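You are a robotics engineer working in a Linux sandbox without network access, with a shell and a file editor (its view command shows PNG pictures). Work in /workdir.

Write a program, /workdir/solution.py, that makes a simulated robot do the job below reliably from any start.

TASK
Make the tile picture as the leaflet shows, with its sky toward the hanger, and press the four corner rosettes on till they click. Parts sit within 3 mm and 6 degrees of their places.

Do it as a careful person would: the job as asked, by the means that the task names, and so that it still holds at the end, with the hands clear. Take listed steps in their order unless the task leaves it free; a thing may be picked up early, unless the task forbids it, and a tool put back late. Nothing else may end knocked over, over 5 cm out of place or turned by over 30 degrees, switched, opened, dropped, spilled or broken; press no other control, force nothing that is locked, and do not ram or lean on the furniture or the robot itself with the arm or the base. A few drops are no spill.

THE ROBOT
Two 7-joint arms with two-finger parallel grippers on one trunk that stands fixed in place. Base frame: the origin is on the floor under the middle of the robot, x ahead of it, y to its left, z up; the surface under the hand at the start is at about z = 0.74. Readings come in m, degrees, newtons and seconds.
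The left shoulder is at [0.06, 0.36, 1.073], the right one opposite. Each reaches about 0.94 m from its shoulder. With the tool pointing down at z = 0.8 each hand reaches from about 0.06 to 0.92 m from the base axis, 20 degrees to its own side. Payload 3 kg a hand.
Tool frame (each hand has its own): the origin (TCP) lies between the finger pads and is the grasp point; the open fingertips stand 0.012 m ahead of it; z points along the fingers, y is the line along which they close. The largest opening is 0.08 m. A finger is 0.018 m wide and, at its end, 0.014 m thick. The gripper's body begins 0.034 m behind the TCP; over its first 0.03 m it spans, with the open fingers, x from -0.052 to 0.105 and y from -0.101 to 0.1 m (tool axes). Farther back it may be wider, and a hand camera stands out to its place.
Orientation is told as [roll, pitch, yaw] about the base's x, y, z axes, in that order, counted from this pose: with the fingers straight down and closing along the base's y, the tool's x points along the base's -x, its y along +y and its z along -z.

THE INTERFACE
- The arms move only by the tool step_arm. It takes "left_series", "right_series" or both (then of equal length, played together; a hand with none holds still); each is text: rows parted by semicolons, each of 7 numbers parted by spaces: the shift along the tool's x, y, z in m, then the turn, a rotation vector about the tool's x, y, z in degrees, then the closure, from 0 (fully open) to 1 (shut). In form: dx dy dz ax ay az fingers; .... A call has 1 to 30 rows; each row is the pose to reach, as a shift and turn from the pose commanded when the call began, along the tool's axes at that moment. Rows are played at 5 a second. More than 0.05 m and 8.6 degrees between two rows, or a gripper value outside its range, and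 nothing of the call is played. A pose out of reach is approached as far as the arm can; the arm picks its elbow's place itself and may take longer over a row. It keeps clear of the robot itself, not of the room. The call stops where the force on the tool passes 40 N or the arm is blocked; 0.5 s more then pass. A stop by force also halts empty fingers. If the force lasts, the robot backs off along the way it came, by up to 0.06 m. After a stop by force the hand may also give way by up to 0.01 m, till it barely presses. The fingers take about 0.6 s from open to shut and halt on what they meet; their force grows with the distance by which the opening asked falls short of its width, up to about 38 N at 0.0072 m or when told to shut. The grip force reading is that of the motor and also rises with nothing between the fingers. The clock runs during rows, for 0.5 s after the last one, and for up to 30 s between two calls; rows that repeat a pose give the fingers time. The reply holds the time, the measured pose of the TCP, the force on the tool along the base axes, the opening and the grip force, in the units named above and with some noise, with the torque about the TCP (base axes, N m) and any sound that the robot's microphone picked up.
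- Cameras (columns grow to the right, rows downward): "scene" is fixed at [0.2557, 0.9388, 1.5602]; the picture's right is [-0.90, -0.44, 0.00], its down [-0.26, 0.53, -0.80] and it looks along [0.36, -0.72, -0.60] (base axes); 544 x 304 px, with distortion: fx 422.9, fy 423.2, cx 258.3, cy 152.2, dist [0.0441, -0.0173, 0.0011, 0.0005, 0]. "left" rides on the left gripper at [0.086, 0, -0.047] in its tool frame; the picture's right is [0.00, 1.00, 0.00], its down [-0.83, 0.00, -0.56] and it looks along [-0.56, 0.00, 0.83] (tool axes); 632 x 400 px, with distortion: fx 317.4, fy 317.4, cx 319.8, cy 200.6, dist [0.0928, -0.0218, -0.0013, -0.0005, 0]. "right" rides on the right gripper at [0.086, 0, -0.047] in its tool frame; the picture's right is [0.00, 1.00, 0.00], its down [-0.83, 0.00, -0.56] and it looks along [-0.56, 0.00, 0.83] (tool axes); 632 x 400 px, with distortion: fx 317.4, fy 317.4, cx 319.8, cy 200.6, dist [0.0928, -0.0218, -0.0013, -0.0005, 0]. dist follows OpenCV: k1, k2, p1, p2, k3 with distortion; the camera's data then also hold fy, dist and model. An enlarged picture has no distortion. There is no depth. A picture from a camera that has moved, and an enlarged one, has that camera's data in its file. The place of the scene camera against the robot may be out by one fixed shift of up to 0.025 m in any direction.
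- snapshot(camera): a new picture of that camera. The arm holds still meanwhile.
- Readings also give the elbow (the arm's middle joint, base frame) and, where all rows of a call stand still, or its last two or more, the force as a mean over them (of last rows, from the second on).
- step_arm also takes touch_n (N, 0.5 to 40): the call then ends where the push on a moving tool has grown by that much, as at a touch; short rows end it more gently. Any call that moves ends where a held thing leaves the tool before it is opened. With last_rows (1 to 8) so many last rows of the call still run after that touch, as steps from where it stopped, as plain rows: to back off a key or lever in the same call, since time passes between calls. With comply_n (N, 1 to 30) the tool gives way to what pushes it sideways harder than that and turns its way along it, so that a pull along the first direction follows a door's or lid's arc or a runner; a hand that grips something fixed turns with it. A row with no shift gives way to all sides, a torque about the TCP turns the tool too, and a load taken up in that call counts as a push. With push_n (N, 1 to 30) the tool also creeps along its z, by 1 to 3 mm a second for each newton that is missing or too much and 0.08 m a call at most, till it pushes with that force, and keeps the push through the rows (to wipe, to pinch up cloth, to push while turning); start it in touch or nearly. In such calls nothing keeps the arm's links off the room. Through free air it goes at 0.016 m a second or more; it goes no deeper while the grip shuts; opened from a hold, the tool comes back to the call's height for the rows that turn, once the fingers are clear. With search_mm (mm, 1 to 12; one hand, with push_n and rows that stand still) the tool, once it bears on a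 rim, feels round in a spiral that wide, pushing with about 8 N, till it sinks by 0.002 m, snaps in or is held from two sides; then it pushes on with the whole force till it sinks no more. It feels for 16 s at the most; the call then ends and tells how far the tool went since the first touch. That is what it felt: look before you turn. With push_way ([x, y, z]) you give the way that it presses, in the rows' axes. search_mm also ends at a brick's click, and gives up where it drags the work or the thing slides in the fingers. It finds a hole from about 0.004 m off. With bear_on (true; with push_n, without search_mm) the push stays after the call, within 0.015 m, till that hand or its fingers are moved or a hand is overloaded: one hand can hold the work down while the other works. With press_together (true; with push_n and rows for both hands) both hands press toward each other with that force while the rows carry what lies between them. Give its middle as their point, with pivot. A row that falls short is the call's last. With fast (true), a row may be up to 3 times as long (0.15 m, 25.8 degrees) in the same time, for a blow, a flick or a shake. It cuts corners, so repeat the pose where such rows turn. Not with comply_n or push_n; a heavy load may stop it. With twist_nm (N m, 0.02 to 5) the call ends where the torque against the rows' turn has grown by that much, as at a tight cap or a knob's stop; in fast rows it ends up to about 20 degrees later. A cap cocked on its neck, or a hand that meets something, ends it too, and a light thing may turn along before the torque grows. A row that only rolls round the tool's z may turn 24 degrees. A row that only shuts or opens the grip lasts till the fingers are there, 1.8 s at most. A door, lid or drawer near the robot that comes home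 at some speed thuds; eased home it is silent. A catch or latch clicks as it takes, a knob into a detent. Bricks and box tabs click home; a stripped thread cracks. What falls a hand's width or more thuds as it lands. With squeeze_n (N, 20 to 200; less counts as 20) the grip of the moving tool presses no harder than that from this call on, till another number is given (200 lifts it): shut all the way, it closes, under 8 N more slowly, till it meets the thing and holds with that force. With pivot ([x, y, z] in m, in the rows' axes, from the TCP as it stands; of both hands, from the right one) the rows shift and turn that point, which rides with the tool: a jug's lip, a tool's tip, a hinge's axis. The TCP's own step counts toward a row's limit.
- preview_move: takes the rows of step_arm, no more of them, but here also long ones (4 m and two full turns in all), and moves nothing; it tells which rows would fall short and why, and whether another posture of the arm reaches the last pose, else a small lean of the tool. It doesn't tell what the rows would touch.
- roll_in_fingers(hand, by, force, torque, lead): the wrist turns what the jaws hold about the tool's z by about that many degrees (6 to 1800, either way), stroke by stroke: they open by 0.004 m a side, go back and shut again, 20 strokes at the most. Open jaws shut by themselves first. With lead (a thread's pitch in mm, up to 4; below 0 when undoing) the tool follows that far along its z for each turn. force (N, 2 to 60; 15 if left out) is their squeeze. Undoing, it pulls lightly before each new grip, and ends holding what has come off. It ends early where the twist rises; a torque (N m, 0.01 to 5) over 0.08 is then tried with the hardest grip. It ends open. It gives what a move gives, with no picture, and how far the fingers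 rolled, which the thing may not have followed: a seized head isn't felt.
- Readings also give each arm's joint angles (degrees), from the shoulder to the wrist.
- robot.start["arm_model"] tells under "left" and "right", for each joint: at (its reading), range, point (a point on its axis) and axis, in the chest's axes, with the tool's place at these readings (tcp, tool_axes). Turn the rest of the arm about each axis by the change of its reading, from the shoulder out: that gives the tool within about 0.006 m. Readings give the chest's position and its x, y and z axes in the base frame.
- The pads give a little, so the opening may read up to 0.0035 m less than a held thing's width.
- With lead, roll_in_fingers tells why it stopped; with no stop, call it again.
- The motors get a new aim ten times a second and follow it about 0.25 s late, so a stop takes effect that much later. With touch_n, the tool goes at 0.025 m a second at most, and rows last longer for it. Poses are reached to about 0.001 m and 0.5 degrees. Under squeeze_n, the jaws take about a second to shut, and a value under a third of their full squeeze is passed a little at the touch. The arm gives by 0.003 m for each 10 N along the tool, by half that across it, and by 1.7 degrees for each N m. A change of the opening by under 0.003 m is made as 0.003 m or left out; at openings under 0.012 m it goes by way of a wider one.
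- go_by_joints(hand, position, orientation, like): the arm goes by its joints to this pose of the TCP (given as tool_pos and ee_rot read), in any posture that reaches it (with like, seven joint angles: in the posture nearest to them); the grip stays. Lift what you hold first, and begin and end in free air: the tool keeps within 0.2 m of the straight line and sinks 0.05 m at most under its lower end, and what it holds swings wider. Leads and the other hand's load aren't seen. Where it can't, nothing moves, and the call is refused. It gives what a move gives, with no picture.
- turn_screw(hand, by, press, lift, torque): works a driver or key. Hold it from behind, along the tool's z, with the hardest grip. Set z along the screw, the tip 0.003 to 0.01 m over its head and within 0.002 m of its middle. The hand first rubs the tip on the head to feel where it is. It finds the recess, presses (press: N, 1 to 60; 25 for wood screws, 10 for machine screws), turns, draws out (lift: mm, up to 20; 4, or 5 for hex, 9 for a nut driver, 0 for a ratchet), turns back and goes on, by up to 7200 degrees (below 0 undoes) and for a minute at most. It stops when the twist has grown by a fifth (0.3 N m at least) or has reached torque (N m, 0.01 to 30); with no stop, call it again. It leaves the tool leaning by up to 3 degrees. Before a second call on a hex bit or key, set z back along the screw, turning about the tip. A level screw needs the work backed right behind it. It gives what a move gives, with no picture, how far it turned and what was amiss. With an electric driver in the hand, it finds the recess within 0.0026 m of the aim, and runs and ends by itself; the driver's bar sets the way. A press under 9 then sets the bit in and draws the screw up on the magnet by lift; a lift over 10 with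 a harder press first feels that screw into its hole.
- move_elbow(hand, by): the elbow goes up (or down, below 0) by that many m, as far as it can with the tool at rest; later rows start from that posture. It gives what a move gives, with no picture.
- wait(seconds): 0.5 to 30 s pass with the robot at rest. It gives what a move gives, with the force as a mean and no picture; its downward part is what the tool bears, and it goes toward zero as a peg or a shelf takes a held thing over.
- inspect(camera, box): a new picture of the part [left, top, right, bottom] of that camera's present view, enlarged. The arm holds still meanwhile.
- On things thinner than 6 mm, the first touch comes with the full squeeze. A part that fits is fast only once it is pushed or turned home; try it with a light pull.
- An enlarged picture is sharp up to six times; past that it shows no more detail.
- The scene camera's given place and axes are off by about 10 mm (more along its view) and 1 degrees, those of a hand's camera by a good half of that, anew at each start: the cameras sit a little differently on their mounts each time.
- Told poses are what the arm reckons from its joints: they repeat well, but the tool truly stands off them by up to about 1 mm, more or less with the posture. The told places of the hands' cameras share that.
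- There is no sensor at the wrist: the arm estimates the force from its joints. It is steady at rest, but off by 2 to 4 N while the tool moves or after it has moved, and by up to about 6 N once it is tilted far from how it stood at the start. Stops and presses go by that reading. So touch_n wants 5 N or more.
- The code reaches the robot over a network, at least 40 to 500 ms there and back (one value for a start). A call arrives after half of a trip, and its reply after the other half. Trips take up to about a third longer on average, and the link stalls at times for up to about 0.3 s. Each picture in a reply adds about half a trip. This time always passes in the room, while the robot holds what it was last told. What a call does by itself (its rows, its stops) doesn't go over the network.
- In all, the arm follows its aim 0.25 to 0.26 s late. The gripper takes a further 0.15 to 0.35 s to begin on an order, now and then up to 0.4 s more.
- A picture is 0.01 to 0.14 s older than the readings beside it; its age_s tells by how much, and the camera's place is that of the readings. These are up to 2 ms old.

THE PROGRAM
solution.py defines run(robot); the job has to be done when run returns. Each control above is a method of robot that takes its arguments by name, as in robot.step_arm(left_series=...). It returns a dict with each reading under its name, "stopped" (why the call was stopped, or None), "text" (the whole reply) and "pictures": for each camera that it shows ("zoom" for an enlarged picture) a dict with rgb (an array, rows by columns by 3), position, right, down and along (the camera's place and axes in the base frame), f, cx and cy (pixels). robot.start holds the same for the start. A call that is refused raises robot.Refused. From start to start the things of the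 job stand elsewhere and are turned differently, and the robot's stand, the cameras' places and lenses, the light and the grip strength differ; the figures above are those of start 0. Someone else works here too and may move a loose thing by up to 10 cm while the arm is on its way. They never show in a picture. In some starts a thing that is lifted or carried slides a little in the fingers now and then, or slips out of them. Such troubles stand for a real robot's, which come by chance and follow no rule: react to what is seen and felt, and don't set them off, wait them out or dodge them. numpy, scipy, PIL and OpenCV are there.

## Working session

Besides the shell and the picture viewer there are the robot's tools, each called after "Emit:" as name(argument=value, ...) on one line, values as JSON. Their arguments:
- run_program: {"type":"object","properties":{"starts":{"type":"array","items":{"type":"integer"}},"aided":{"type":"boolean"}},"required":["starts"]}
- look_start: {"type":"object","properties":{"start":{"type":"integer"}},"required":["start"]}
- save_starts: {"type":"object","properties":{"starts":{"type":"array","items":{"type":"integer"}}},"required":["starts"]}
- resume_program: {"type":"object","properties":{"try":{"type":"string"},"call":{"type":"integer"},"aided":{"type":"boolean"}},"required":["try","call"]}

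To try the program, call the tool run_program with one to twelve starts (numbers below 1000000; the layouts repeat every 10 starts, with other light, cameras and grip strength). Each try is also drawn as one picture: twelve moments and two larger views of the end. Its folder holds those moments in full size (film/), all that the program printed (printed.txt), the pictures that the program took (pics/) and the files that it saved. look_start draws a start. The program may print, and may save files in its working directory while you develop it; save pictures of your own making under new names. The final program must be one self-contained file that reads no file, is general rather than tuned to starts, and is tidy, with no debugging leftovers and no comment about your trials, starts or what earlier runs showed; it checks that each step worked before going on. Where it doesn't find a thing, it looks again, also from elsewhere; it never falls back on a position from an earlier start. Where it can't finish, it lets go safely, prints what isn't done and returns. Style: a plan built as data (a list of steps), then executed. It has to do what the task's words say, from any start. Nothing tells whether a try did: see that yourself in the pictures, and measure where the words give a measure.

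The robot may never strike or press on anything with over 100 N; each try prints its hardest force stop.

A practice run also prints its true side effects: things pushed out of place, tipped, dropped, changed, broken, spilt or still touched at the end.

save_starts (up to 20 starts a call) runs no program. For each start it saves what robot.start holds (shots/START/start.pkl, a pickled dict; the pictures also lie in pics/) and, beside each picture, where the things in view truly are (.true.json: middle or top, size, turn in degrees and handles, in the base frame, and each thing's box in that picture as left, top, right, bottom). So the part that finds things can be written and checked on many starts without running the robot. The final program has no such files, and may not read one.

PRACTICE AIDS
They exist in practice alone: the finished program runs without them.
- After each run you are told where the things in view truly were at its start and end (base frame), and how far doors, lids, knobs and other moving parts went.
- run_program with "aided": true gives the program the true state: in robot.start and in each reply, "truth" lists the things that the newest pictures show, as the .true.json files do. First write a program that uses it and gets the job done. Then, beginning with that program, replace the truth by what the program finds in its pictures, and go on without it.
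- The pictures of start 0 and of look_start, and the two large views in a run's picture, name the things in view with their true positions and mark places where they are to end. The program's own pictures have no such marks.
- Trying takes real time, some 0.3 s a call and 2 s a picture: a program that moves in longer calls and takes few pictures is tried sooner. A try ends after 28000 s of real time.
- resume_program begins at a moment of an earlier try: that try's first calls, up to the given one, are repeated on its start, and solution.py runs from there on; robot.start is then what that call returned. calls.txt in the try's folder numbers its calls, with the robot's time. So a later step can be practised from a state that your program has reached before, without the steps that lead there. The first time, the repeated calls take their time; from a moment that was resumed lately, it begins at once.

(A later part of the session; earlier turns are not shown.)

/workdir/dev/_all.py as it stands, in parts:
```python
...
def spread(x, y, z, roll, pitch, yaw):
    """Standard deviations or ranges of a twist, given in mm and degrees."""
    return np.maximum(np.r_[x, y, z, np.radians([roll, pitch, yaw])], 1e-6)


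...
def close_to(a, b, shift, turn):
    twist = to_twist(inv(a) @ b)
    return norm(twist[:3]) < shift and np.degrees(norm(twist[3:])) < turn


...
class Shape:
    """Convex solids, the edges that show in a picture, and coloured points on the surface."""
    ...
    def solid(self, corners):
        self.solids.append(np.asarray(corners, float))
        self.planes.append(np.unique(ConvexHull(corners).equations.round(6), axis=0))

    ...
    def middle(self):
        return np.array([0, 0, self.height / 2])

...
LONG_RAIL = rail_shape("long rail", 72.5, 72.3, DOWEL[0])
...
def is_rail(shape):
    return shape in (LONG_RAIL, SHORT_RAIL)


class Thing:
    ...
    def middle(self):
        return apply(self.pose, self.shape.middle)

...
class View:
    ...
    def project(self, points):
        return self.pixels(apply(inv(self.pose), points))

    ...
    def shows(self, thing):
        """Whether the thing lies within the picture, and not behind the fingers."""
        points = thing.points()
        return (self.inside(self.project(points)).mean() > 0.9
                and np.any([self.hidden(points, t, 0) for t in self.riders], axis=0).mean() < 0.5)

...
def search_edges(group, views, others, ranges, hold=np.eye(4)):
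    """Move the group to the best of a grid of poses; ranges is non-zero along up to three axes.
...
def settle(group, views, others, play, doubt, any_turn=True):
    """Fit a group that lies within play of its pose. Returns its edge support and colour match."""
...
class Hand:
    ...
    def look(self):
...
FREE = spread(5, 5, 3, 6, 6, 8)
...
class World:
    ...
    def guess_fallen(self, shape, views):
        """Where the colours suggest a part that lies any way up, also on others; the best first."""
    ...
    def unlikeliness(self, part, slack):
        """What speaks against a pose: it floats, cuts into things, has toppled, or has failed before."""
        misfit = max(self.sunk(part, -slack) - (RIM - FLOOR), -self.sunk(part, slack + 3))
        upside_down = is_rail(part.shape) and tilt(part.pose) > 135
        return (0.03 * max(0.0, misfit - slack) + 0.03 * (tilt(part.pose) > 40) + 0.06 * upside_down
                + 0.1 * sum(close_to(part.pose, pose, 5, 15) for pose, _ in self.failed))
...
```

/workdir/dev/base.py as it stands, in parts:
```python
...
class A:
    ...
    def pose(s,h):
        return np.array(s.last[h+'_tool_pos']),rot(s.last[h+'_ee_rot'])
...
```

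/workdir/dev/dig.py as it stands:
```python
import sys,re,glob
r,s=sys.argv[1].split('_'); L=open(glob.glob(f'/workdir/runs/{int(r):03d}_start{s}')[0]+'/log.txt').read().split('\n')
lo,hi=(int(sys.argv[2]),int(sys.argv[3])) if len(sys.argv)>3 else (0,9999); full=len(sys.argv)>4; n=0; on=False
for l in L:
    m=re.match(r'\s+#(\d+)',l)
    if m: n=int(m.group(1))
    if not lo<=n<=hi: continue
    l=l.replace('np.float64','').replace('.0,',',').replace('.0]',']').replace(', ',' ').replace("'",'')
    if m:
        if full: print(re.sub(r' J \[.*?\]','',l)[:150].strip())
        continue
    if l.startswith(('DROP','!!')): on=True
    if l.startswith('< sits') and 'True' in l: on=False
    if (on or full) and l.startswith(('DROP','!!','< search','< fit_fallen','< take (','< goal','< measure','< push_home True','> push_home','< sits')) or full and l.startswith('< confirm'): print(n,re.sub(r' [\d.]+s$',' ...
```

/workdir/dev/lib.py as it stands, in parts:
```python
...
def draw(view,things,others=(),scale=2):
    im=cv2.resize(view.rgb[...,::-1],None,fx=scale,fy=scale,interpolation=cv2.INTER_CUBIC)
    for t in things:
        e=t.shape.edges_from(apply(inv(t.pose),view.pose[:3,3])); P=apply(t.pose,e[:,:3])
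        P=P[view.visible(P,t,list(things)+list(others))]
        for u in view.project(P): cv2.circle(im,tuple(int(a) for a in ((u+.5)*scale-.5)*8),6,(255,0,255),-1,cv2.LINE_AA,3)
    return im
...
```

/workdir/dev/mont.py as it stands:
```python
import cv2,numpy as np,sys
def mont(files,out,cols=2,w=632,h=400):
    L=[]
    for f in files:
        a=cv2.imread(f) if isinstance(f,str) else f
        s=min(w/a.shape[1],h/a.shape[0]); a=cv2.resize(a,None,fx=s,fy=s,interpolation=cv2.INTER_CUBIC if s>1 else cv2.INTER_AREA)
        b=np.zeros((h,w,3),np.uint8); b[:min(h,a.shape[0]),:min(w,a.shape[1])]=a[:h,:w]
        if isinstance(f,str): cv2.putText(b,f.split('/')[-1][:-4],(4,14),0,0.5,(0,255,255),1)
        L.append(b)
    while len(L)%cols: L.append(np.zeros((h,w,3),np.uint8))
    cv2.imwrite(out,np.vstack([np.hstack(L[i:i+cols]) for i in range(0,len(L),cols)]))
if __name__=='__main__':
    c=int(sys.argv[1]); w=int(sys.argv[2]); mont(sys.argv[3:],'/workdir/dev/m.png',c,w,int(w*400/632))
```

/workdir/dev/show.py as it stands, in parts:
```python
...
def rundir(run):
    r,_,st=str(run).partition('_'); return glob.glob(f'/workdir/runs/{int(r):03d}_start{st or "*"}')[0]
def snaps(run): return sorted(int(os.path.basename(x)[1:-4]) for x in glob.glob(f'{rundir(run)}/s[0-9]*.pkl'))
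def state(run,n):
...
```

```bash
cd /workdir/dev; export OMP_NUM_THREADS=1 OPENBLAS_NUM_THREADS=1; cat > look.py <<'EOF'
# look.py RUN:N[:x,y,z[:r]] ...  crops around a point (default: last loose part in the next state), with the model drawn
from show import *
ims=[]
for a in sys.argv[1:]:
    run,n,*rest=a.split(':'); raw=n.endswith('r'); n=int(n.rstrip('r')); v,w,held,tool,h=state(run,n)
    nx=[m for m in snaps(run) if m>n]; things=w.things+([held] if held else [])
    if rest and rest[0]: c=np.array(eval(rest[0]),float)
    elif held: c=held.middle
    else:
        for m in nx:
            w2=state(run,m); new=[t for t in w2[1].loose if not any(close_to(t.pose,o.pose,5,5) for o in w.things)]
            if new: things=things+new[-1:]; c=new[-1].middle; break
    r=int(rest[1]) if len(rest)>1 else 200
    im=draw(v,[] if raw else things); u=v.project(c)*2
    im=cv2.resize(cv2.getRectSubPix(im,(2*r,2*r),tuple(u.tolist())),(360,360)); cv2.putText(im,f'{run}:{n}',(2,16),0,0.55,(0,255,255)); ims.append(im)
k=min(4,len(ims)); ims+=[ims[0]*0]*(-len(ims)%k)
cv2.imwrite('m.png',np.vstack([np.hstack(ims[i:i+k]) for i in range(0,len(ims),k)]))
EOF
python3 -c "
from show import *
print([n for n in snaps('20_38') if 210<n<262]); print([n for n in snaps('20_32') if 505<n<520])"; python3 dig.py 20_38 | sed -n '13,40p' | cut -c1-120 | uniq | head -14; python3 look.py 20_38:224r:603,-83,759:260 20_38:226r:603,-83,759:260 20_38:228r:603,-83,759:260 20_38:230r:603,-83,759:260 20_32:510r:767,-92,753:150 20_32:512r:767,-92,753:150 20_32:514r:767,-92,753:150 20_32:516r:767,-92,753:150
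```

```text
[214, 216, 219, 221, 224, 226, 228, 230, 234, 236, 238, 240, 243, 245, 247, 249, 253, 255, 257, 259]
[507, 510, 512, 514, 516, 518]
259 < fit_fallen []
259 < search []
288 !! TROUBLE advance there is no way to take the long rail
309 !! TROUBLE advance there is no way to take the long rail
323 !! TROUBLE advance there is no way to take the long rail
337 !! TROUBLE advance there is no way to take the long rail
351 !! TROUBLE advance there is no way to take the long rail
365 !! TROUBLE advance there is no way to take the long rail
383 !! TROUBLE advance there is no way to take the long rail
397 !! TROUBLE advance there is no way to take the long rail
411 !! TROUBLE advance there is no way to take the long rail
429 !! TROUBLE advance there is no way to take the long rail
443 !! TROUBLE advance there is no way to take the long rail
457 !! TROUBLE advance there is no way to take the long rail
```

View /workdir/dev/m.png

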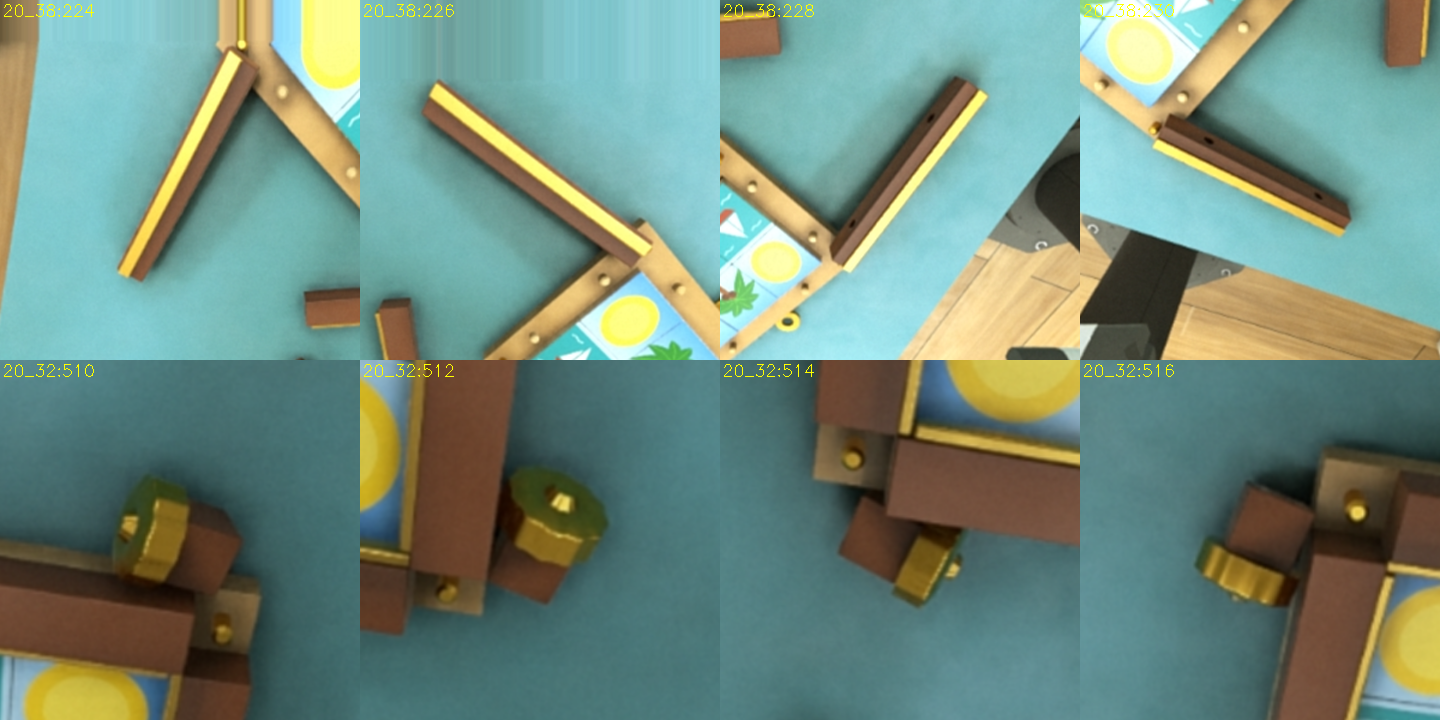

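```bash
cd /workdir/dev; export OMP_NUM_THREADS=1 OPENBLAS_NUM_THREADS=1; cat > rs.py <<'EOF'
from show import *
def scene(run,ns):
    vs=[state(run,n)[0] for n in ns]; w=state(run,ns[0])[1]; s=pickle.load(open(f"{rundir(run)}/s{ns[0]:03d}.pkl",'rb')); w.table_sides=s['sides']
    for p,so in s['leaflet']:
        sh=Shape('leaflet',0); [sh.solid(x) for x in so]; w.leaflet=[Thing(sh,p)]
    return vs,w
def D(t): return t.middle.round().tolist(),Rotation.from_matrix(t.pose[:3,:3]).as_euler('xyz',degrees=True).round().tolist()
EOF
cat > t1.py <<'EOF'
from rs import *
vs,w=scene('20_38',[224,226,228,230]); print([(t.shape.name,*D(t)) for t in w.loose if is_rail(t.shape)])
g=w.guess_fallen(LONG_RAIL,vs)
for f,t in g[:6]: print(round(f,2),D(t),round(w.unlikeliness(t,6),2))
for f,t in g[:3]:
    sh=[v for v in vs if v.shows(t)]; search_edges([t],sh,w.things,spread(3,3,3,0,0,0)); print(len(sh),np.round(settle([t],sh,w.things,2,FREE,False),2),D(t),w.unlikeliness(t,2))
EOF
python3 t1.py; grep -n "look_round\|> search" ../runs/020_start38/log.txt | sed -n 5,10p | cut -c1-150; grep "take_stock" ../runs/020_start38/log.txt | sed -n 4p | grep -o "('long rail[^)]*)"; python3 dig.py 20_34 | sed -n '/long rail/,$p' | cut -c1-150 | head -75
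```

```text
[('long rail', [791.0, -221.0, 748.0], [-0.0, 0.0, 153.0]), ('short rail', [755.0, -113.0, 748.0], [-0.0, -0.0, 28.0]), ('short rail', [780.0, -328.0, 748.0], [-0.0, 0.0, 69.0])]
0.68 ([646.0, -170.0, 808.0], [171.0, -72.0, 77.0]) 0.03
0.68 ([734.0, -75.0, 811.0], [-174.0, -73.0, -163.0]) 0.03
0.68 ([650.0, -165.0, 809.0], [12.0, 75.0, -98.0]) 0.03
0.67 ([642.0, -93.0, 810.0], [138.0, 83.0, -144.0]) 0.03
0.67 ([738.0, -79.0, 807.0], [170.0, 76.0, 11.0]) 0.03
0.66 ([670.0, -95.0, 815.0], [96.0, 86.0, 6.0]) 0.03
4 [0.06 0.73] ([646.0, -167.0, 809.0], [171.0, -72.0, 77.0]) 0.03
4 [0.09 0.71] ([735.0, -74.0, 809.0], [-175.0, -73.0, -163.0]) 0.03
4 [0.06 0.74] ([652.0, -166.0, 810.0], [9.0, 75.0, -97.0]) 0.03
346:> search ('long rail', [635.7, -4.9, 779.1, 0.0, 0.0, 73.5])
347:> look_round [668.0, -93.0, 810.0]
358:> look_round [617.0, 107.0, 813.0]
370:> look_round [645.0, 153.0, 812.0]
381:> look_round [630.0, -172.0, 811.0]
('long rail', [610.7, -296.9, 739.4, 0.2, 0.0, 92.0])
('long rail', [790.8, -221.0, 739.1, -0.1, 0.1, 153.4])
226 DROP long rail row 12 of 17 [664.4 -181.2 801.1 179.8 0 -90.4]
227 !! TROUBLE seat the long rail left the fingers
255 < fit_fallen [(1.56 [667 -210 769] 0) (1.35 [664 -218 769] 0) (1.33 [665 -209 770] 18) (1.25 [667 -210 769] 96)]
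255 < search [([666.8 -209.8 759.6 -0.1 -0.2 70.1] tilt 0)]
285 !! TROUBLE seat the long rail left the fingers
303 < fit_fallen [(1.46 [624 -181 751] 109) (1.33 [625 -181 750] 77) (1.21 [624 -181 751] 15) (1.16 [625 -181 747] 3)]
312 < fit_fallen [(1.62 [624 -182 752] 72) (1.37 [627 -181 750] 90) (1.37 [627 -181 753] 90) (1.36 [624 -181 751] 16)]
321 < fit_fallen []
331 < fit_fallen []
331 < search [([632.8 -180.6 749.1 72.5 0.4 -83.8] tilt 72)]
338 !! TROUBLE take the fingers did not get hold of the long rail
356 < fit_fallen [(1.36 [625 -181 751] 74) (1.19 [624 -181 751] 19) (1.11 [624 -181 751] 111)]
365 < fit_fallen [(1.55 [625 -181 751] 102) (1.38 [627 -181 751] 90) (1.36 [627 -182 752] 90) (1.36 [624 -181 751] 19)]
375 < fit_fallen []
384 < fit_fallen []
384 < search [([615.8 -182.4 752.7 102.4 -0.5 96.2] tilt 102)]
391 !! TROUBLE take the fingers did not get hold of the long rail
409 < fit_fallen [(1.37 [624 -181 750] 72) (1.18 [624 -181 751] 16)]
418 < fit_fallen [(1.52 [624 -181 751] 73) (1.47 [624 -181 751] 105) (1.36 [627 -181 751] 90) (1.32 [624 -182 752] 19)]
428 < fit_fallen []
437 < fit_fallen []
437 < search [([632.9 -180.5 748.3 72.8 0.4 -83.7] tilt 73)]
444 !! TROUBLE take the fingers did not get hold of the long rail
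462 < fit_fallen [(1.28 [624 -181 751] 105) (1.2 [624 -181 751] 15) (1.18 [627 -181 748] 9)]
471 < fit_fallen [(1.42 [625 -181 751] 103) (1.37 [627 -182 753] 90) (1.35 [624 -181 751] 17) (1.29 [623 -182 754] 27)]
481 < fit_fallen []
490 < fit_fallen []
490 < search [([615.8 -182.3 752.6 103 -0.5 96.2] tilt 103)]
497 !! TROUBLE take the fingers did not get hold of the long rail
515 < fit_fallen [(1.29 [624 -181 751] 73) (1.25 [624 -181 752] 109) (1.19 [624 -182 752] 16) (1.18 [627 -181 748] 9)]
524 < fit_fallen [(1.32 [624 -182 750] 14) (1.3 [627 -198 750] 75) (1.23 [627 -198 750] 103) (1.21 [625 -181 747] 3)]
534 < fit_fallen []
543 < fit_fallen []
543 < search [([621.9 -181.8 741.5 13.9 -0.7 96.2] tilt 14)]
545 !! TROUBLE advance there is no way to take the long rail
564 < fit_fallen [(1.29 [624 -182 751] 72) (1.2 [624 -181 752] 23) (1.17 [624 -182 751] 104) (1.17 [625 -181 748] 3)]
573 < fit_fallen [(1.37 [627 -182 752] 90) (1.36 [624 -182 751] 17) (1.34 [625 -182 751] 102) (1.26 [623 -182 752] 0)]
583 < fit_fallen []
592 < fit_fallen []
592 < search [([635.8 -180.6 752.3 89.9 0.1 -83.7] tilt 90)]
600 DROP long rail row 12 of 20 [605.2 -250.9 901.4 -179.9 36.2 132.5]
601 !! TROUBLE set_down the long rail left the fingers
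619 < fit_fallen []
628 < fit_fallen []
638 < fit_fallen []
648 < fit_fallen []
648 < search []
658 DROP long rail row 12 of 14 [783.6 -169.2 800.4 179.8 0.1 -86.6]
659 !! TROUBLE seat the long rail left the fingers
677 < fit_fallen [(1.5 [785 -168 760] 0) (1.39 [784 -160 760] 0) (1.37 [784 -154 760] 0) (1.24 [784 -170 764] 90)]
677 < search [([784.6 -168.5 751.2 0.2 0 -86.7] tilt 0)]
738 !! TROUBLE advance the right rail has to be taken anew
756 DROP short rail row 12 of 12 [722 -90.5 801.2 179.7 0 -176.7]
757 !! TROUBLE seat the short rail left the fingers
775 < fit_fallen [(1.58 [720 -90 761] 0) (1.27 [720 -90 761] 177) (1.19 [720 -89 762] 100) (1.15 [720 -90 761] 93)]
775 < search [([720.2 -89.8 751.5 0 -0.1 3.7] tilt 0)]
```

```bash
cd /workdir/dev; ls; wc -l src/*.py; cat build.sh; cat stress.py
```

```text
_all.py
art.py
art_boat.npy
art_cloud.npy
art_hut.npy
art_palm.npy
art_sun.npy
art_trunk.npy
bad0.pkl
bad3.pkl
base.py
boardgeo.py
build.sh
c1.pkl
c2.pkl
cal0.pkl
collect.py
collect2.py
crop.py
d1.pkl
d2.pkl
dig.py
drops.py
e1.py
e2.py
e3.py
e4.py
e5.py
ed.py
far.py
far2.py
leaf.png
leaftop.png
lib.py
look.py
m.png
m1.txt
m2.txt
mkresume.py
mock.py
mont.py
o0.txt
o1.txt
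parts.png
r_board.py
r_par.py
r_tile.py
refine.py
rs.py
sheet.py
sheet0.png
sheet1.png
sheet2.png
show.py
src
src_v1
src_v2
src_v3
src_v4
stress.py
t1.py
t_cap.py
t_det.py
t_drop.py
t_fall.py
t_pal.py
t_sc.py
t_ways.py
tail.py
truth.py
vis.py
    87 src/10_geometry.py
   286 src/20_kit.py
   356 src/30_vision.py
   186 src/40_hands.py
   300 src/50_world.py
   389 src/60_plan.py
   516 src/70_job.py
  2120 total
#!/bin/bash
cd /workdir/dev; cat src/*.py > ../solution.py; [ "$1" = final ] || cat tail.py >> ../solution.py; python3 -m py_compile ../solution.py && wc -l ../solution.py

_S['p']=lambda sh: 0.15 if is_tile(sh) else 0.33 if is_rail(sh) else 0.3 if sh is ROSETTE else 0
_S['most']=5
```

```bash
cd /workdir/dev; cat src/10_geometry.py src/20_kit.py
```

```text
"""Assemble the framed tile picture in the leaflet's order and click the four rosettes on.

Lengths are in mm and angles in degrees; a pose is a 4x4 matrix in the base frame. A twist is a
shift (mm) and a rotation vector (radians) along the axes of the pose that it is applied to.
"""
import itertools
from collections import Counter, namedtuple
from functools import cache, cached_property

import cv2
import numpy as np
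from scipy.spatial import ConvexHull
from scipy.spatial.transform import Rotation

inv = np.linalg.inv
norm = np.linalg.norm


class Trouble(Exception):
    """An attempt went wrong in a way that a new look and a new attempt may mend."""


# ---------------------------------------------------------------- poses

def frame(x=0.0, y=0.0, z=0.0, roll=0.0, pitch=0.0, yaw=0.0):
    pose = np.eye(4)
    pose[:3, :3] = Rotation.from_euler("xyz", [roll, pitch, yaw], degrees=True).as_matrix()
    pose[:3, 3] = x, y, z
    return pose


def apply(pose, points):
    return np.asarray(points) @ pose[:3, :3].T + pose[:3, 3]


def from_twist(twist):
    twist = np.asarray(twist, float)
    pose = np.tile(np.eye(4), twist.shape[:-1] + (1, 1))
    pose[..., :3, :3] = Rotation.from_rotvec(twist[..., 3:]).as_matrix()
    pose[..., :3, 3] = twist[..., :3]
    return pose


def to_twist(pose):
    return np.r_[pose[:3, 3], Rotation.from_matrix(pose[:3, :3]).as_rotvec()]


def adjoint(pose):
    """Maps a twist along the axes of pose to one about the base's origin."""
    turn = pose[:3, :3]
    return np.block([[turn, np.cross(pose[:3, 3], turn.T).T], [np.zeros((3, 3)), turn]])


def spread(x, y, z, roll, pitch, yaw):
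    """Standard deviations or ranges of a twist, given in mm and degrees."""
    return np.maximum(np.r_[x, y, z, np.radians([roll, pitch, yaw])], 1e-6)


def wrap(angle, period=360.0):
    return (angle + period / 2) % period - period / 2


def heading(pose):
    return np.degrees(np.arctan2(pose[1, 0], pose[0, 0]))


def tilt(pose):
    return np.degrees(np.arccos(np.clip(pose[2, 2], -1, 1)))


def distance(a, b):
    return norm(a[:2, 3] - b[:2, 3])


def close_to(a, b, shift, turn):
    twist = to_twist(inv(a) @ b)
    return norm(twist[:3]) < shift and np.degrees(norm(twist[3:])) < turn


def grid(*axes):
    return np.stack(np.meshgrid(*axes, indexing="ij"), -1).reshape(-1, len(axes))


def span(low, high, step):
    return np.linspace(low, high, int(np.ceil((high - low) / step)) + 1)


# ---------------------------------------------------------------- the kit

COLOURS = {
    "table": (85, 140, 140), "wood": (180, 150, 89), "brown": (106, 69, 46),
    "gold": (138, 110, 34), "olive": (78, 80, 22), "card": (130, 134, 116), "zenith": (94, 158, 196),
    "sky": (125, 179, 202), "haze": (157, 196, 206), "sun": (218, 208, 70),
    "leaf": (58, 133, 64), "bark": (118, 84, 52), "white": (206, 213, 202),
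    "sea": (56, 150, 150), "sand": (207, 198, 130), "red": (180, 60, 47),
}
COLOUR_INDEX = {name: i for i, name in enumerate([*COLOURS, "other"])}
BEVEL = 0.1    # the rounded edges of a box show this far inside it


def oval(x, y, rx, ry, start=0, end=360):
    angle = np.radians(span(start, end, 15))[:-1 if end - start == 360 else None]
    return np.c_[x + rx * np.cos(angle), y + ry * np.sin(angle)]


def oblong(x0, y0, x1, y1):
    return np.array([(x0, y0), (x1, y0), (x1, y1), (x0, y1)], float)


def prism(outline, z0, z1):
    return np.array([(x, y, z) for z in (z0, z1) for x, y in outline])


# A way to lie on the table. moves: how often the part must be taken to get it upright from there.
# catch: let go this many degrees off, it still settles so.
Rest = namedtuple("Rest", "roll pitch spin moves catch")


@cache
def rest_turn(rest):
    return frame(roll=rest.roll, pitch=rest.pitch) @ frame(yaw=rest.spin)


class Shape:
    """Convex solids, the edges that show in a picture, and coloured points on the surface."""

    def __init__(self, name, height, symmetry=360, rests=(Rest(0, 0, 0, 0, 10),)):
        self.name, self.height, self.symmetry, self.rests = name, height, symmetry, rests
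        self.solids, self.planes, self.posts = [], [], []
        self.edges = np.zeros((0, 6))   # point, direction
        self.skin = np.zeros((0, 7))    # point, normal, colour index

    def solid(self, corners):
        self.solids.append(np.asarray(corners, float))
        self.planes.append(np.unique(ConvexHull(corners).equations.round(6), axis=0))

    def line(self, a, b):
        a, b = np.array(a, float), np.array(b, float)
        count = int(np.clip(norm(b - a) / 2, 1, 36))
        along = (np.arange(count)[:, None] + 0.5) / count
        direction = np.tile((b - a) / norm(b - a), (count, 1))
        self.edges = np.vstack([self.edges, np.c_[a + along * (b - a), direction]])

    def loop(self, outline, z):
        for a, b in zip(outline, np.roll(outline, -1, axis=0)):
            self.line((*a, z), (*b, z))

    def paint(self, points, normal, colour):
        index = [COLOUR_INDEX[c] for c in np.broadcast_to(colour, len(points))]
        normals = np.broadcast_to(normal, (len(points), 3))
        self.skin = np.vstack([self.skin, np.c_[points, normals, index]])

    def box(self, low, high, colour, step, top=True, undercut=0.45):
        low, high = np.array(low, float), np.array(high, float)
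        self.solid(grid(*zip(low, high)))
        corners = grid(*zip(low + BEVEL + (0, 0, undercut), high - BEVEL))
        for a, b in itertools.combinations(corners, 2):
            if np.count_nonzero(a != b) == 1:
                self.line(a, b)
        cells = np.maximum(1, np.round((high - low) / step))
        middles = [l + (np.arange(n) + 0.5) * (h - l) / n for l, h, n in zip(low, high, cells)]
        for axis, side in itertools.product(range(3), (-1, 1)):
            if top or (axis, side) != (2, 1):
                face = list(middles)
                face[axis] = [(high if side > 0 else low)[axis]]
                self.paint(grid(*face), side * np.eye(3)[axis], colour)

    def post(self, x, y, radius, z0, z1):
        self.solid(prism(oval(x, y, radius, radius)[::2], z0, z1))
        self.posts.append((x, y, radius, z0, z1))

    @cached_property
    def corners(self):
        return np.vstack(self.solids)

    @cached_property
    def radius(self):
        return norm(self.corners[:, :2], axis=1).max()

    @cached_property
    def middle(self):
        return np.array([0, 0, self.height / 2])

    def resting(self, turn):
        """The pose in which the shape, turned so, stands on z = 0 with its middle over the origin."""
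        return frame(*-apply(turn, self.middle)[:2], -apply(turn, self.corners)[:, 2].min()) @ turn

    def halo(self, turn):
        """Skin points just outside the body, turned so, where none of its colours should show."""
        body = np.vstack(self.solids[:2]) @ turn.T
        outline, up, found = body[ConvexHull(body[:, :2]).vertices] * (1, 1, 0), np.eye(3)[2], []
        for a, b in zip(outline, np.roll(outline, -1, axis=0)):
            out, count = np.cross(b - a, up) / norm(b - a), min(round(norm(b - a) / 3.5), 6)
            for point in (a + (i + 0.5) / count * (b - a) + 3 * out for i in range(count)):
                found += [(point + body[:, 2].min() * up, 0.7 * (up + out)),
                          (point + body[:, 2].max() * up, 0.7 * (up - out))]
        return np.c_[(np.array(found) @ turn).reshape(-1, 6), np.full(len(found), COLOUR_INDEX["other"])]

    def edges_from(self, eye):
        """The fixed edges and the flanks of the round posts as they show from eye."""
        found = [self.edges]
        for x, y, radius, z0, z1 in self.posts:
            across = np.array([y - eye[1], eye[0] - x])
            across *= radius / max(norm(across), 1e-6)
            found.append([(x + side * across[0], y + side * across[1], z, 0, 0, 1)
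                          for side in (-1, 1) for z in span(z0 + 1, z1 - 1, 1.5)])
        return np.vstack(found)


TILE, TILE_HEIGHT = 24.0, 10.0            # half side, thickness
RECESS, RIM, FLOOR = (73.15, 48.9), 12.7, 10.7
RAIL, RAIL_HEIGHT, LIP = 10.0, 18.1, 3.1  # half width, height, overhang of the gold lip
RAIL_LINE = (RECESS[0] + RAIL, RECESS[1] + RAIL)
DOWEL = (43.9, 29.35)                     # from the middle of a long and of a short side
PEG_RADIUS, HOLE, DOWEL_HEIGHT, PIN_HEIGHT = 3.0, 3.6, 7.7, 10.0
FOOT, FOOT_HEIGHT, HEAD, HEAD_TOP, KNOB_TOP = 9.4, 18.7, 14.0, 27.6, 31.7

SKY = [("haze", oblong(-24, -24, 24, 24)), ("sky", oblong(-24, -8, 24, 24)),
       ("zenith", oblong(-24, 8, 24, 24))]
SEA = [("haze", oblong(-24, -24, 24, 24)), ("sea", oblong(-24, -24, 24, 21))]
ART = {
    "sun": SKY + [("sun", oval(-0.2, -1.4, 18.9, 18.9))],
    "palm": SKY + [
        ("leaf", [(-24, -17.9), (-21, -10.1), (-15.2, -3.4), (-24, -3), (-20, 2.1), (-13.1, 5.1),
                  (-17.6, 10.4), (-11, 11.6), (-5.9, 10.9), (-4.9, 14.2), (-2.2, 16.4), (1.8, 14),
                  (3.2, 10.4), (7.6, 12.4), (15.9, 11.9), (11, 5.4), (17.8, 3.3), (24, -2.8),
                  (14.8, -3.4), (20.4, -9.8), (24, -17.8), (14.2, -13.2), (4.4, -5.7), (-4.1, -4.9),
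                  (-13.6, -12.7)]),
        ("bark", [(-2.4, -24), (3.7, -24), (1.7, -0.8), (-2.4, -1.5)]),
        ("bark", oval(-2.6, -5.1, 3.4, 3.4)), ("bark", oval(3.8, -7, 3.3, 3.3))],
    "cloud": SKY + [("white", oval(-7.6, 7.2, 9.1, 5.4)), ("white", oval(0.8, 9.6, 8.9, 7.9)),
                    ("white", oval(10.1, 6.7, 8.2, 5))],
    "boat": SEA + [("sand", [(14.9, -24), (24, -24), (24, -4.1)]),
                   ("white", [(-2.7, 17.7), (9.2, -2.6), (-2.5, -2.6)]),
                   ("white", [(-3.8, 12.9), (-3.9, -2.6), (-12.2, -2.6)]),
                   ("bark", [(-14.4, -3.8), (10.8, -3.8), (6, -9.6), (-9.6, -9.6)])],
    "trunk": SEA + [("sand", [(-24, -24), (24, -24), (24, 15.9), (-11.9, 12.4), (-22, 0.7),
                              (-24, -3.8)]),
                    ("bark", [(-7.3, -17.4), (2.8, -17.4), (4.2, 14.1), (3.6, 24), (-2.2, 24),
                              (-2.5, 13)]),
                    ("bark", oval(-13.5, -15.9, 3.1, 3.1)), ("bark", oval(11.8, -13, 3.1, 3.1))],
    "hut": SEA + [("sand", [(-24, -24), (24, -24), (24, 14.5), (-19, 16.4), (-24, 16.1)]),
                  ("red", [(-17, -18.2), (17, -18.2), (17, 5.7), (20.8, 5.7), (0, 21), (-20.8, 5.7),
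                           (-17, 5.7)]),
                  ("white", oblong(-4.9, -18.2, 4.9, -0.8))],
}


def art_colours(layers, points):
    names = np.full(len(points), "card", dtype=object)
    for colour, outline in layers:
        contour = np.asarray(outline, np.float32)
        names[[cv2.pointPolygonTest(contour, (x, y), False) >= 0 for x, y in points]] = colour
    return names


def tile_shape(name):
    shape, layers = Shape(name + " tile", TILE_HEIGHT), ART[name]
    for colour, outline in layers:
        if colour not in ("haze", "sky", "zenith"):
            shape.loop(np.asarray(outline, float), TILE_HEIGHT)
    points, across = shape.edges[:, :2], np.cross(shape.edges[:, 3:], (0, 0, 0.5))[:, :2]
    shows = art_colours(layers, points + across) != art_colours(layers, points - across)
    shape.edges = shape.edges[shows & (abs(points).max(axis=1) < TILE - 1.5)]
    shape.box((-TILE, -TILE, 0), (TILE, TILE, TILE_HEIGHT), "card", 10, top=False)
    points = grid(span(-21.5, 21.5, 4.3), span(-21.5, 21.5, 4.3), [TILE_HEIGHT])
    shape.paint(points, (0, 0, 1), art_colours(layers, points[:, :2]))
    return shape


def rail_shape(name, half_length, half_lip, dowel):
    """The gold lip is on the side of -y. Rolled over, it is set right by way of standing on end."""
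    shape = Shape(name, RAIL_HEIGHT, rests=[
        Rest(0, 0, 0, 0, 8), Rest(0, 90, 0, 1, 0), Rest(0, -90, 0, 1, 0),
        Rest(-90, 0, 0, 2, 8), Rest(90, 0, 0, 2, 8), Rest(180, 0, 0, 2, 8)])
    shape.box((-half_length, -RAIL, 0), (half_length, RAIL, RAIL_HEIGHT), "brown", 8)
    shape.box((-half_lip, -RAIL - LIP, 9), (half_lip, -RAIL, 16), "gold", 8, undercut=0)
    shape.edges = shape.edges[~np.isclose(shape.edges[:, 1], -RAIL - BEVEL)]
    behind_lip = (shape.skin[:, 1] == -RAIL) & (abs(shape.skin[:, 2] - 12) < 4)
    shape.skin = shape.skin[~behind_lip]
    for x in (-dowel, dowel):
        shape.loop(oval(x, 0, HOLE, HOLE)[::2], 0)
    return shape


def rosette_shape():
    on_side = [Rest(75, 0, spin, 1, 34) for spin in range(0, 360, 90)]
    on_rim = [Rest(161, 0, spin, 2, 8) for spin in range(0, 360, 45)]
    shape = Shape("rosette", HEAD_TOP, 90, [Rest(0, 0, 0, 0, 12), *on_side, *on_rim, Rest(180, 0, 0, 2, 0)])
    shape.box((-FOOT, -FOOT, 0.2), (FOOT, FOOT, FOOT_HEIGHT), "brown", 7, top=False)
    shape.edges = shape.edges[shape.edges[:, 2] < FOOT_HEIGHT - 0.3]
    shape.post(0, 0, HEAD + 0.5, FOOT_HEIGHT, HEAD_TOP)
    shape.solid(prism(oval(0, 0, 3, 3)[::3], HEAD_TOP, KNOB_TOP))
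    angle = np.radians(np.arange(0, 360, 7.5))
    lobes = np.c_[np.cos(angle), np.sin(angle)] * (HEAD + 0.38 + 0.47 * np.cos(12 * angle))[:, None]
    shape.loop(lobes, FOOT_HEIGHT)
    shape.loop(lobes, HEAD_TOP)
    shape.loop(oval(0, 0, 3, 3)[::3], KNOB_TOP)
    shape.loop(oval(0, 0, HOLE, HOLE)[::2], 0.2)
    for radius in (4, 8, 12):
        ring = oval(0, 0, radius, radius)[::12 // radius + 1]
        shape.paint(np.c_[ring, np.full(len(ring), HEAD_TOP)], (0, 0, 1), "gold")
    ring = np.c_[oval(0, 0, 1, 1)[::2], np.zeros(12)]
    shape.paint(HEAD * ring + (0, 0, 23), ring, "gold")
    shape.paint((HEAD - 1) * ring + (0, 0, FOOT_HEIGHT), (0, 0, -1), "gold")
    return shape


def board_shape():
    """The origin is the middle of the underside, and the hanger is on the side of +y."""
    shape = Shape("board", RIM)
    x, y = RAIL_LINE[0] + RAIL, RAIL_LINE[1] + RAIL
    shape.box((-x, -y, 0), (x, y, RIM), "wood", 14, undercut=0.9)
    shape.loop(oblong(-RECESS[0] - 0.2, -RECESS[1] - 0.2, RECESS[0] + 0.2, RECESS[1] + 0.2), RIM - 0.2)
    pegs = [((DOWEL[0], RAIL_LINE[1]), DOWEL_HEIGHT), ((RAIL_LINE[0], DOWEL[1]), DOWEL_HEIGHT),
            (RAIL_LINE, PIN_HEIGHT)]
    for (place, height), sign in itertools.product(pegs, grid((-1, 1), (-1, 1))):
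        shape.post(*(sign * place), PEG_RADIUS, RIM, RIM + height)
        shape.loop(oval(*(sign * place), PEG_RADIUS, PEG_RADIUS)[::3], RIM)
    shape.solid(prism(oval(0, y + 11.3, 11, 11)[::3], 0, 3))
    shape.loop(oval(0, y + 11.3, 11.1, 11.1)[::2], 3)
    ring = oval(0, y + 11.3, 8, 8)[::2]
    shape.paint(np.c_[ring, np.full(len(ring), 3)], (0, 0, 1), "gold")
    return shape


BOARD, ROSETTE = board_shape(), rosette_shape()
TILES = {name: tile_shape(name) for name in ART}
LONG_RAIL = rail_shape("long rail", 72.5, 72.3, DOWEL[0])
SHORT_RAIL = rail_shape("short rail", 48.2, 44.4, DOWEL[1])


def is_tile(shape):
    return shape in TILES.values()


def is_rail(shape):
    return shape in (LONG_RAIL, SHORT_RAIL)


class Thing:
    def __init__(self, shape, pose):
        self.shape, self.pose = shape, pose

    def points(self):
        return apply(self.pose, self.shape.corners)

    @property
    def middle(self):
        return apply(self.pose, self.shape.middle)

    def nearest_rest(self):
        return max(self.shape.rests, key=lambda rest: rest_turn(rest)[2, :3] @ self.pose[2, :3])

    def turned(self, turn):
        """A twin that is turned about its middle, along its own axes."""
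        pivot = frame(*self.shape.middle)
        return Thing(self.shape, self.pose @ pivot @ turn @ inv(pivot))

    def levelled(self, rest):
        """A twin that is turned into this rest by the shortest way."""
        up, own = rest_turn(rest)[2, :3], self.pose[2, :3]
        axis = np.cross(up, own)
        return self.turned(from_twist(np.r_[0, 0, 0, axis * np.arctan2(norm(axis), up @ own) / (norm(axis) + 1e-9)]))


def shift_group(group, pose):
    """Put the first thing at pose; the others keep their places on it."""
    change = pose @ inv(group[0].pose)
    for thing in group:
        thing.pose = change @ thing.pose
```

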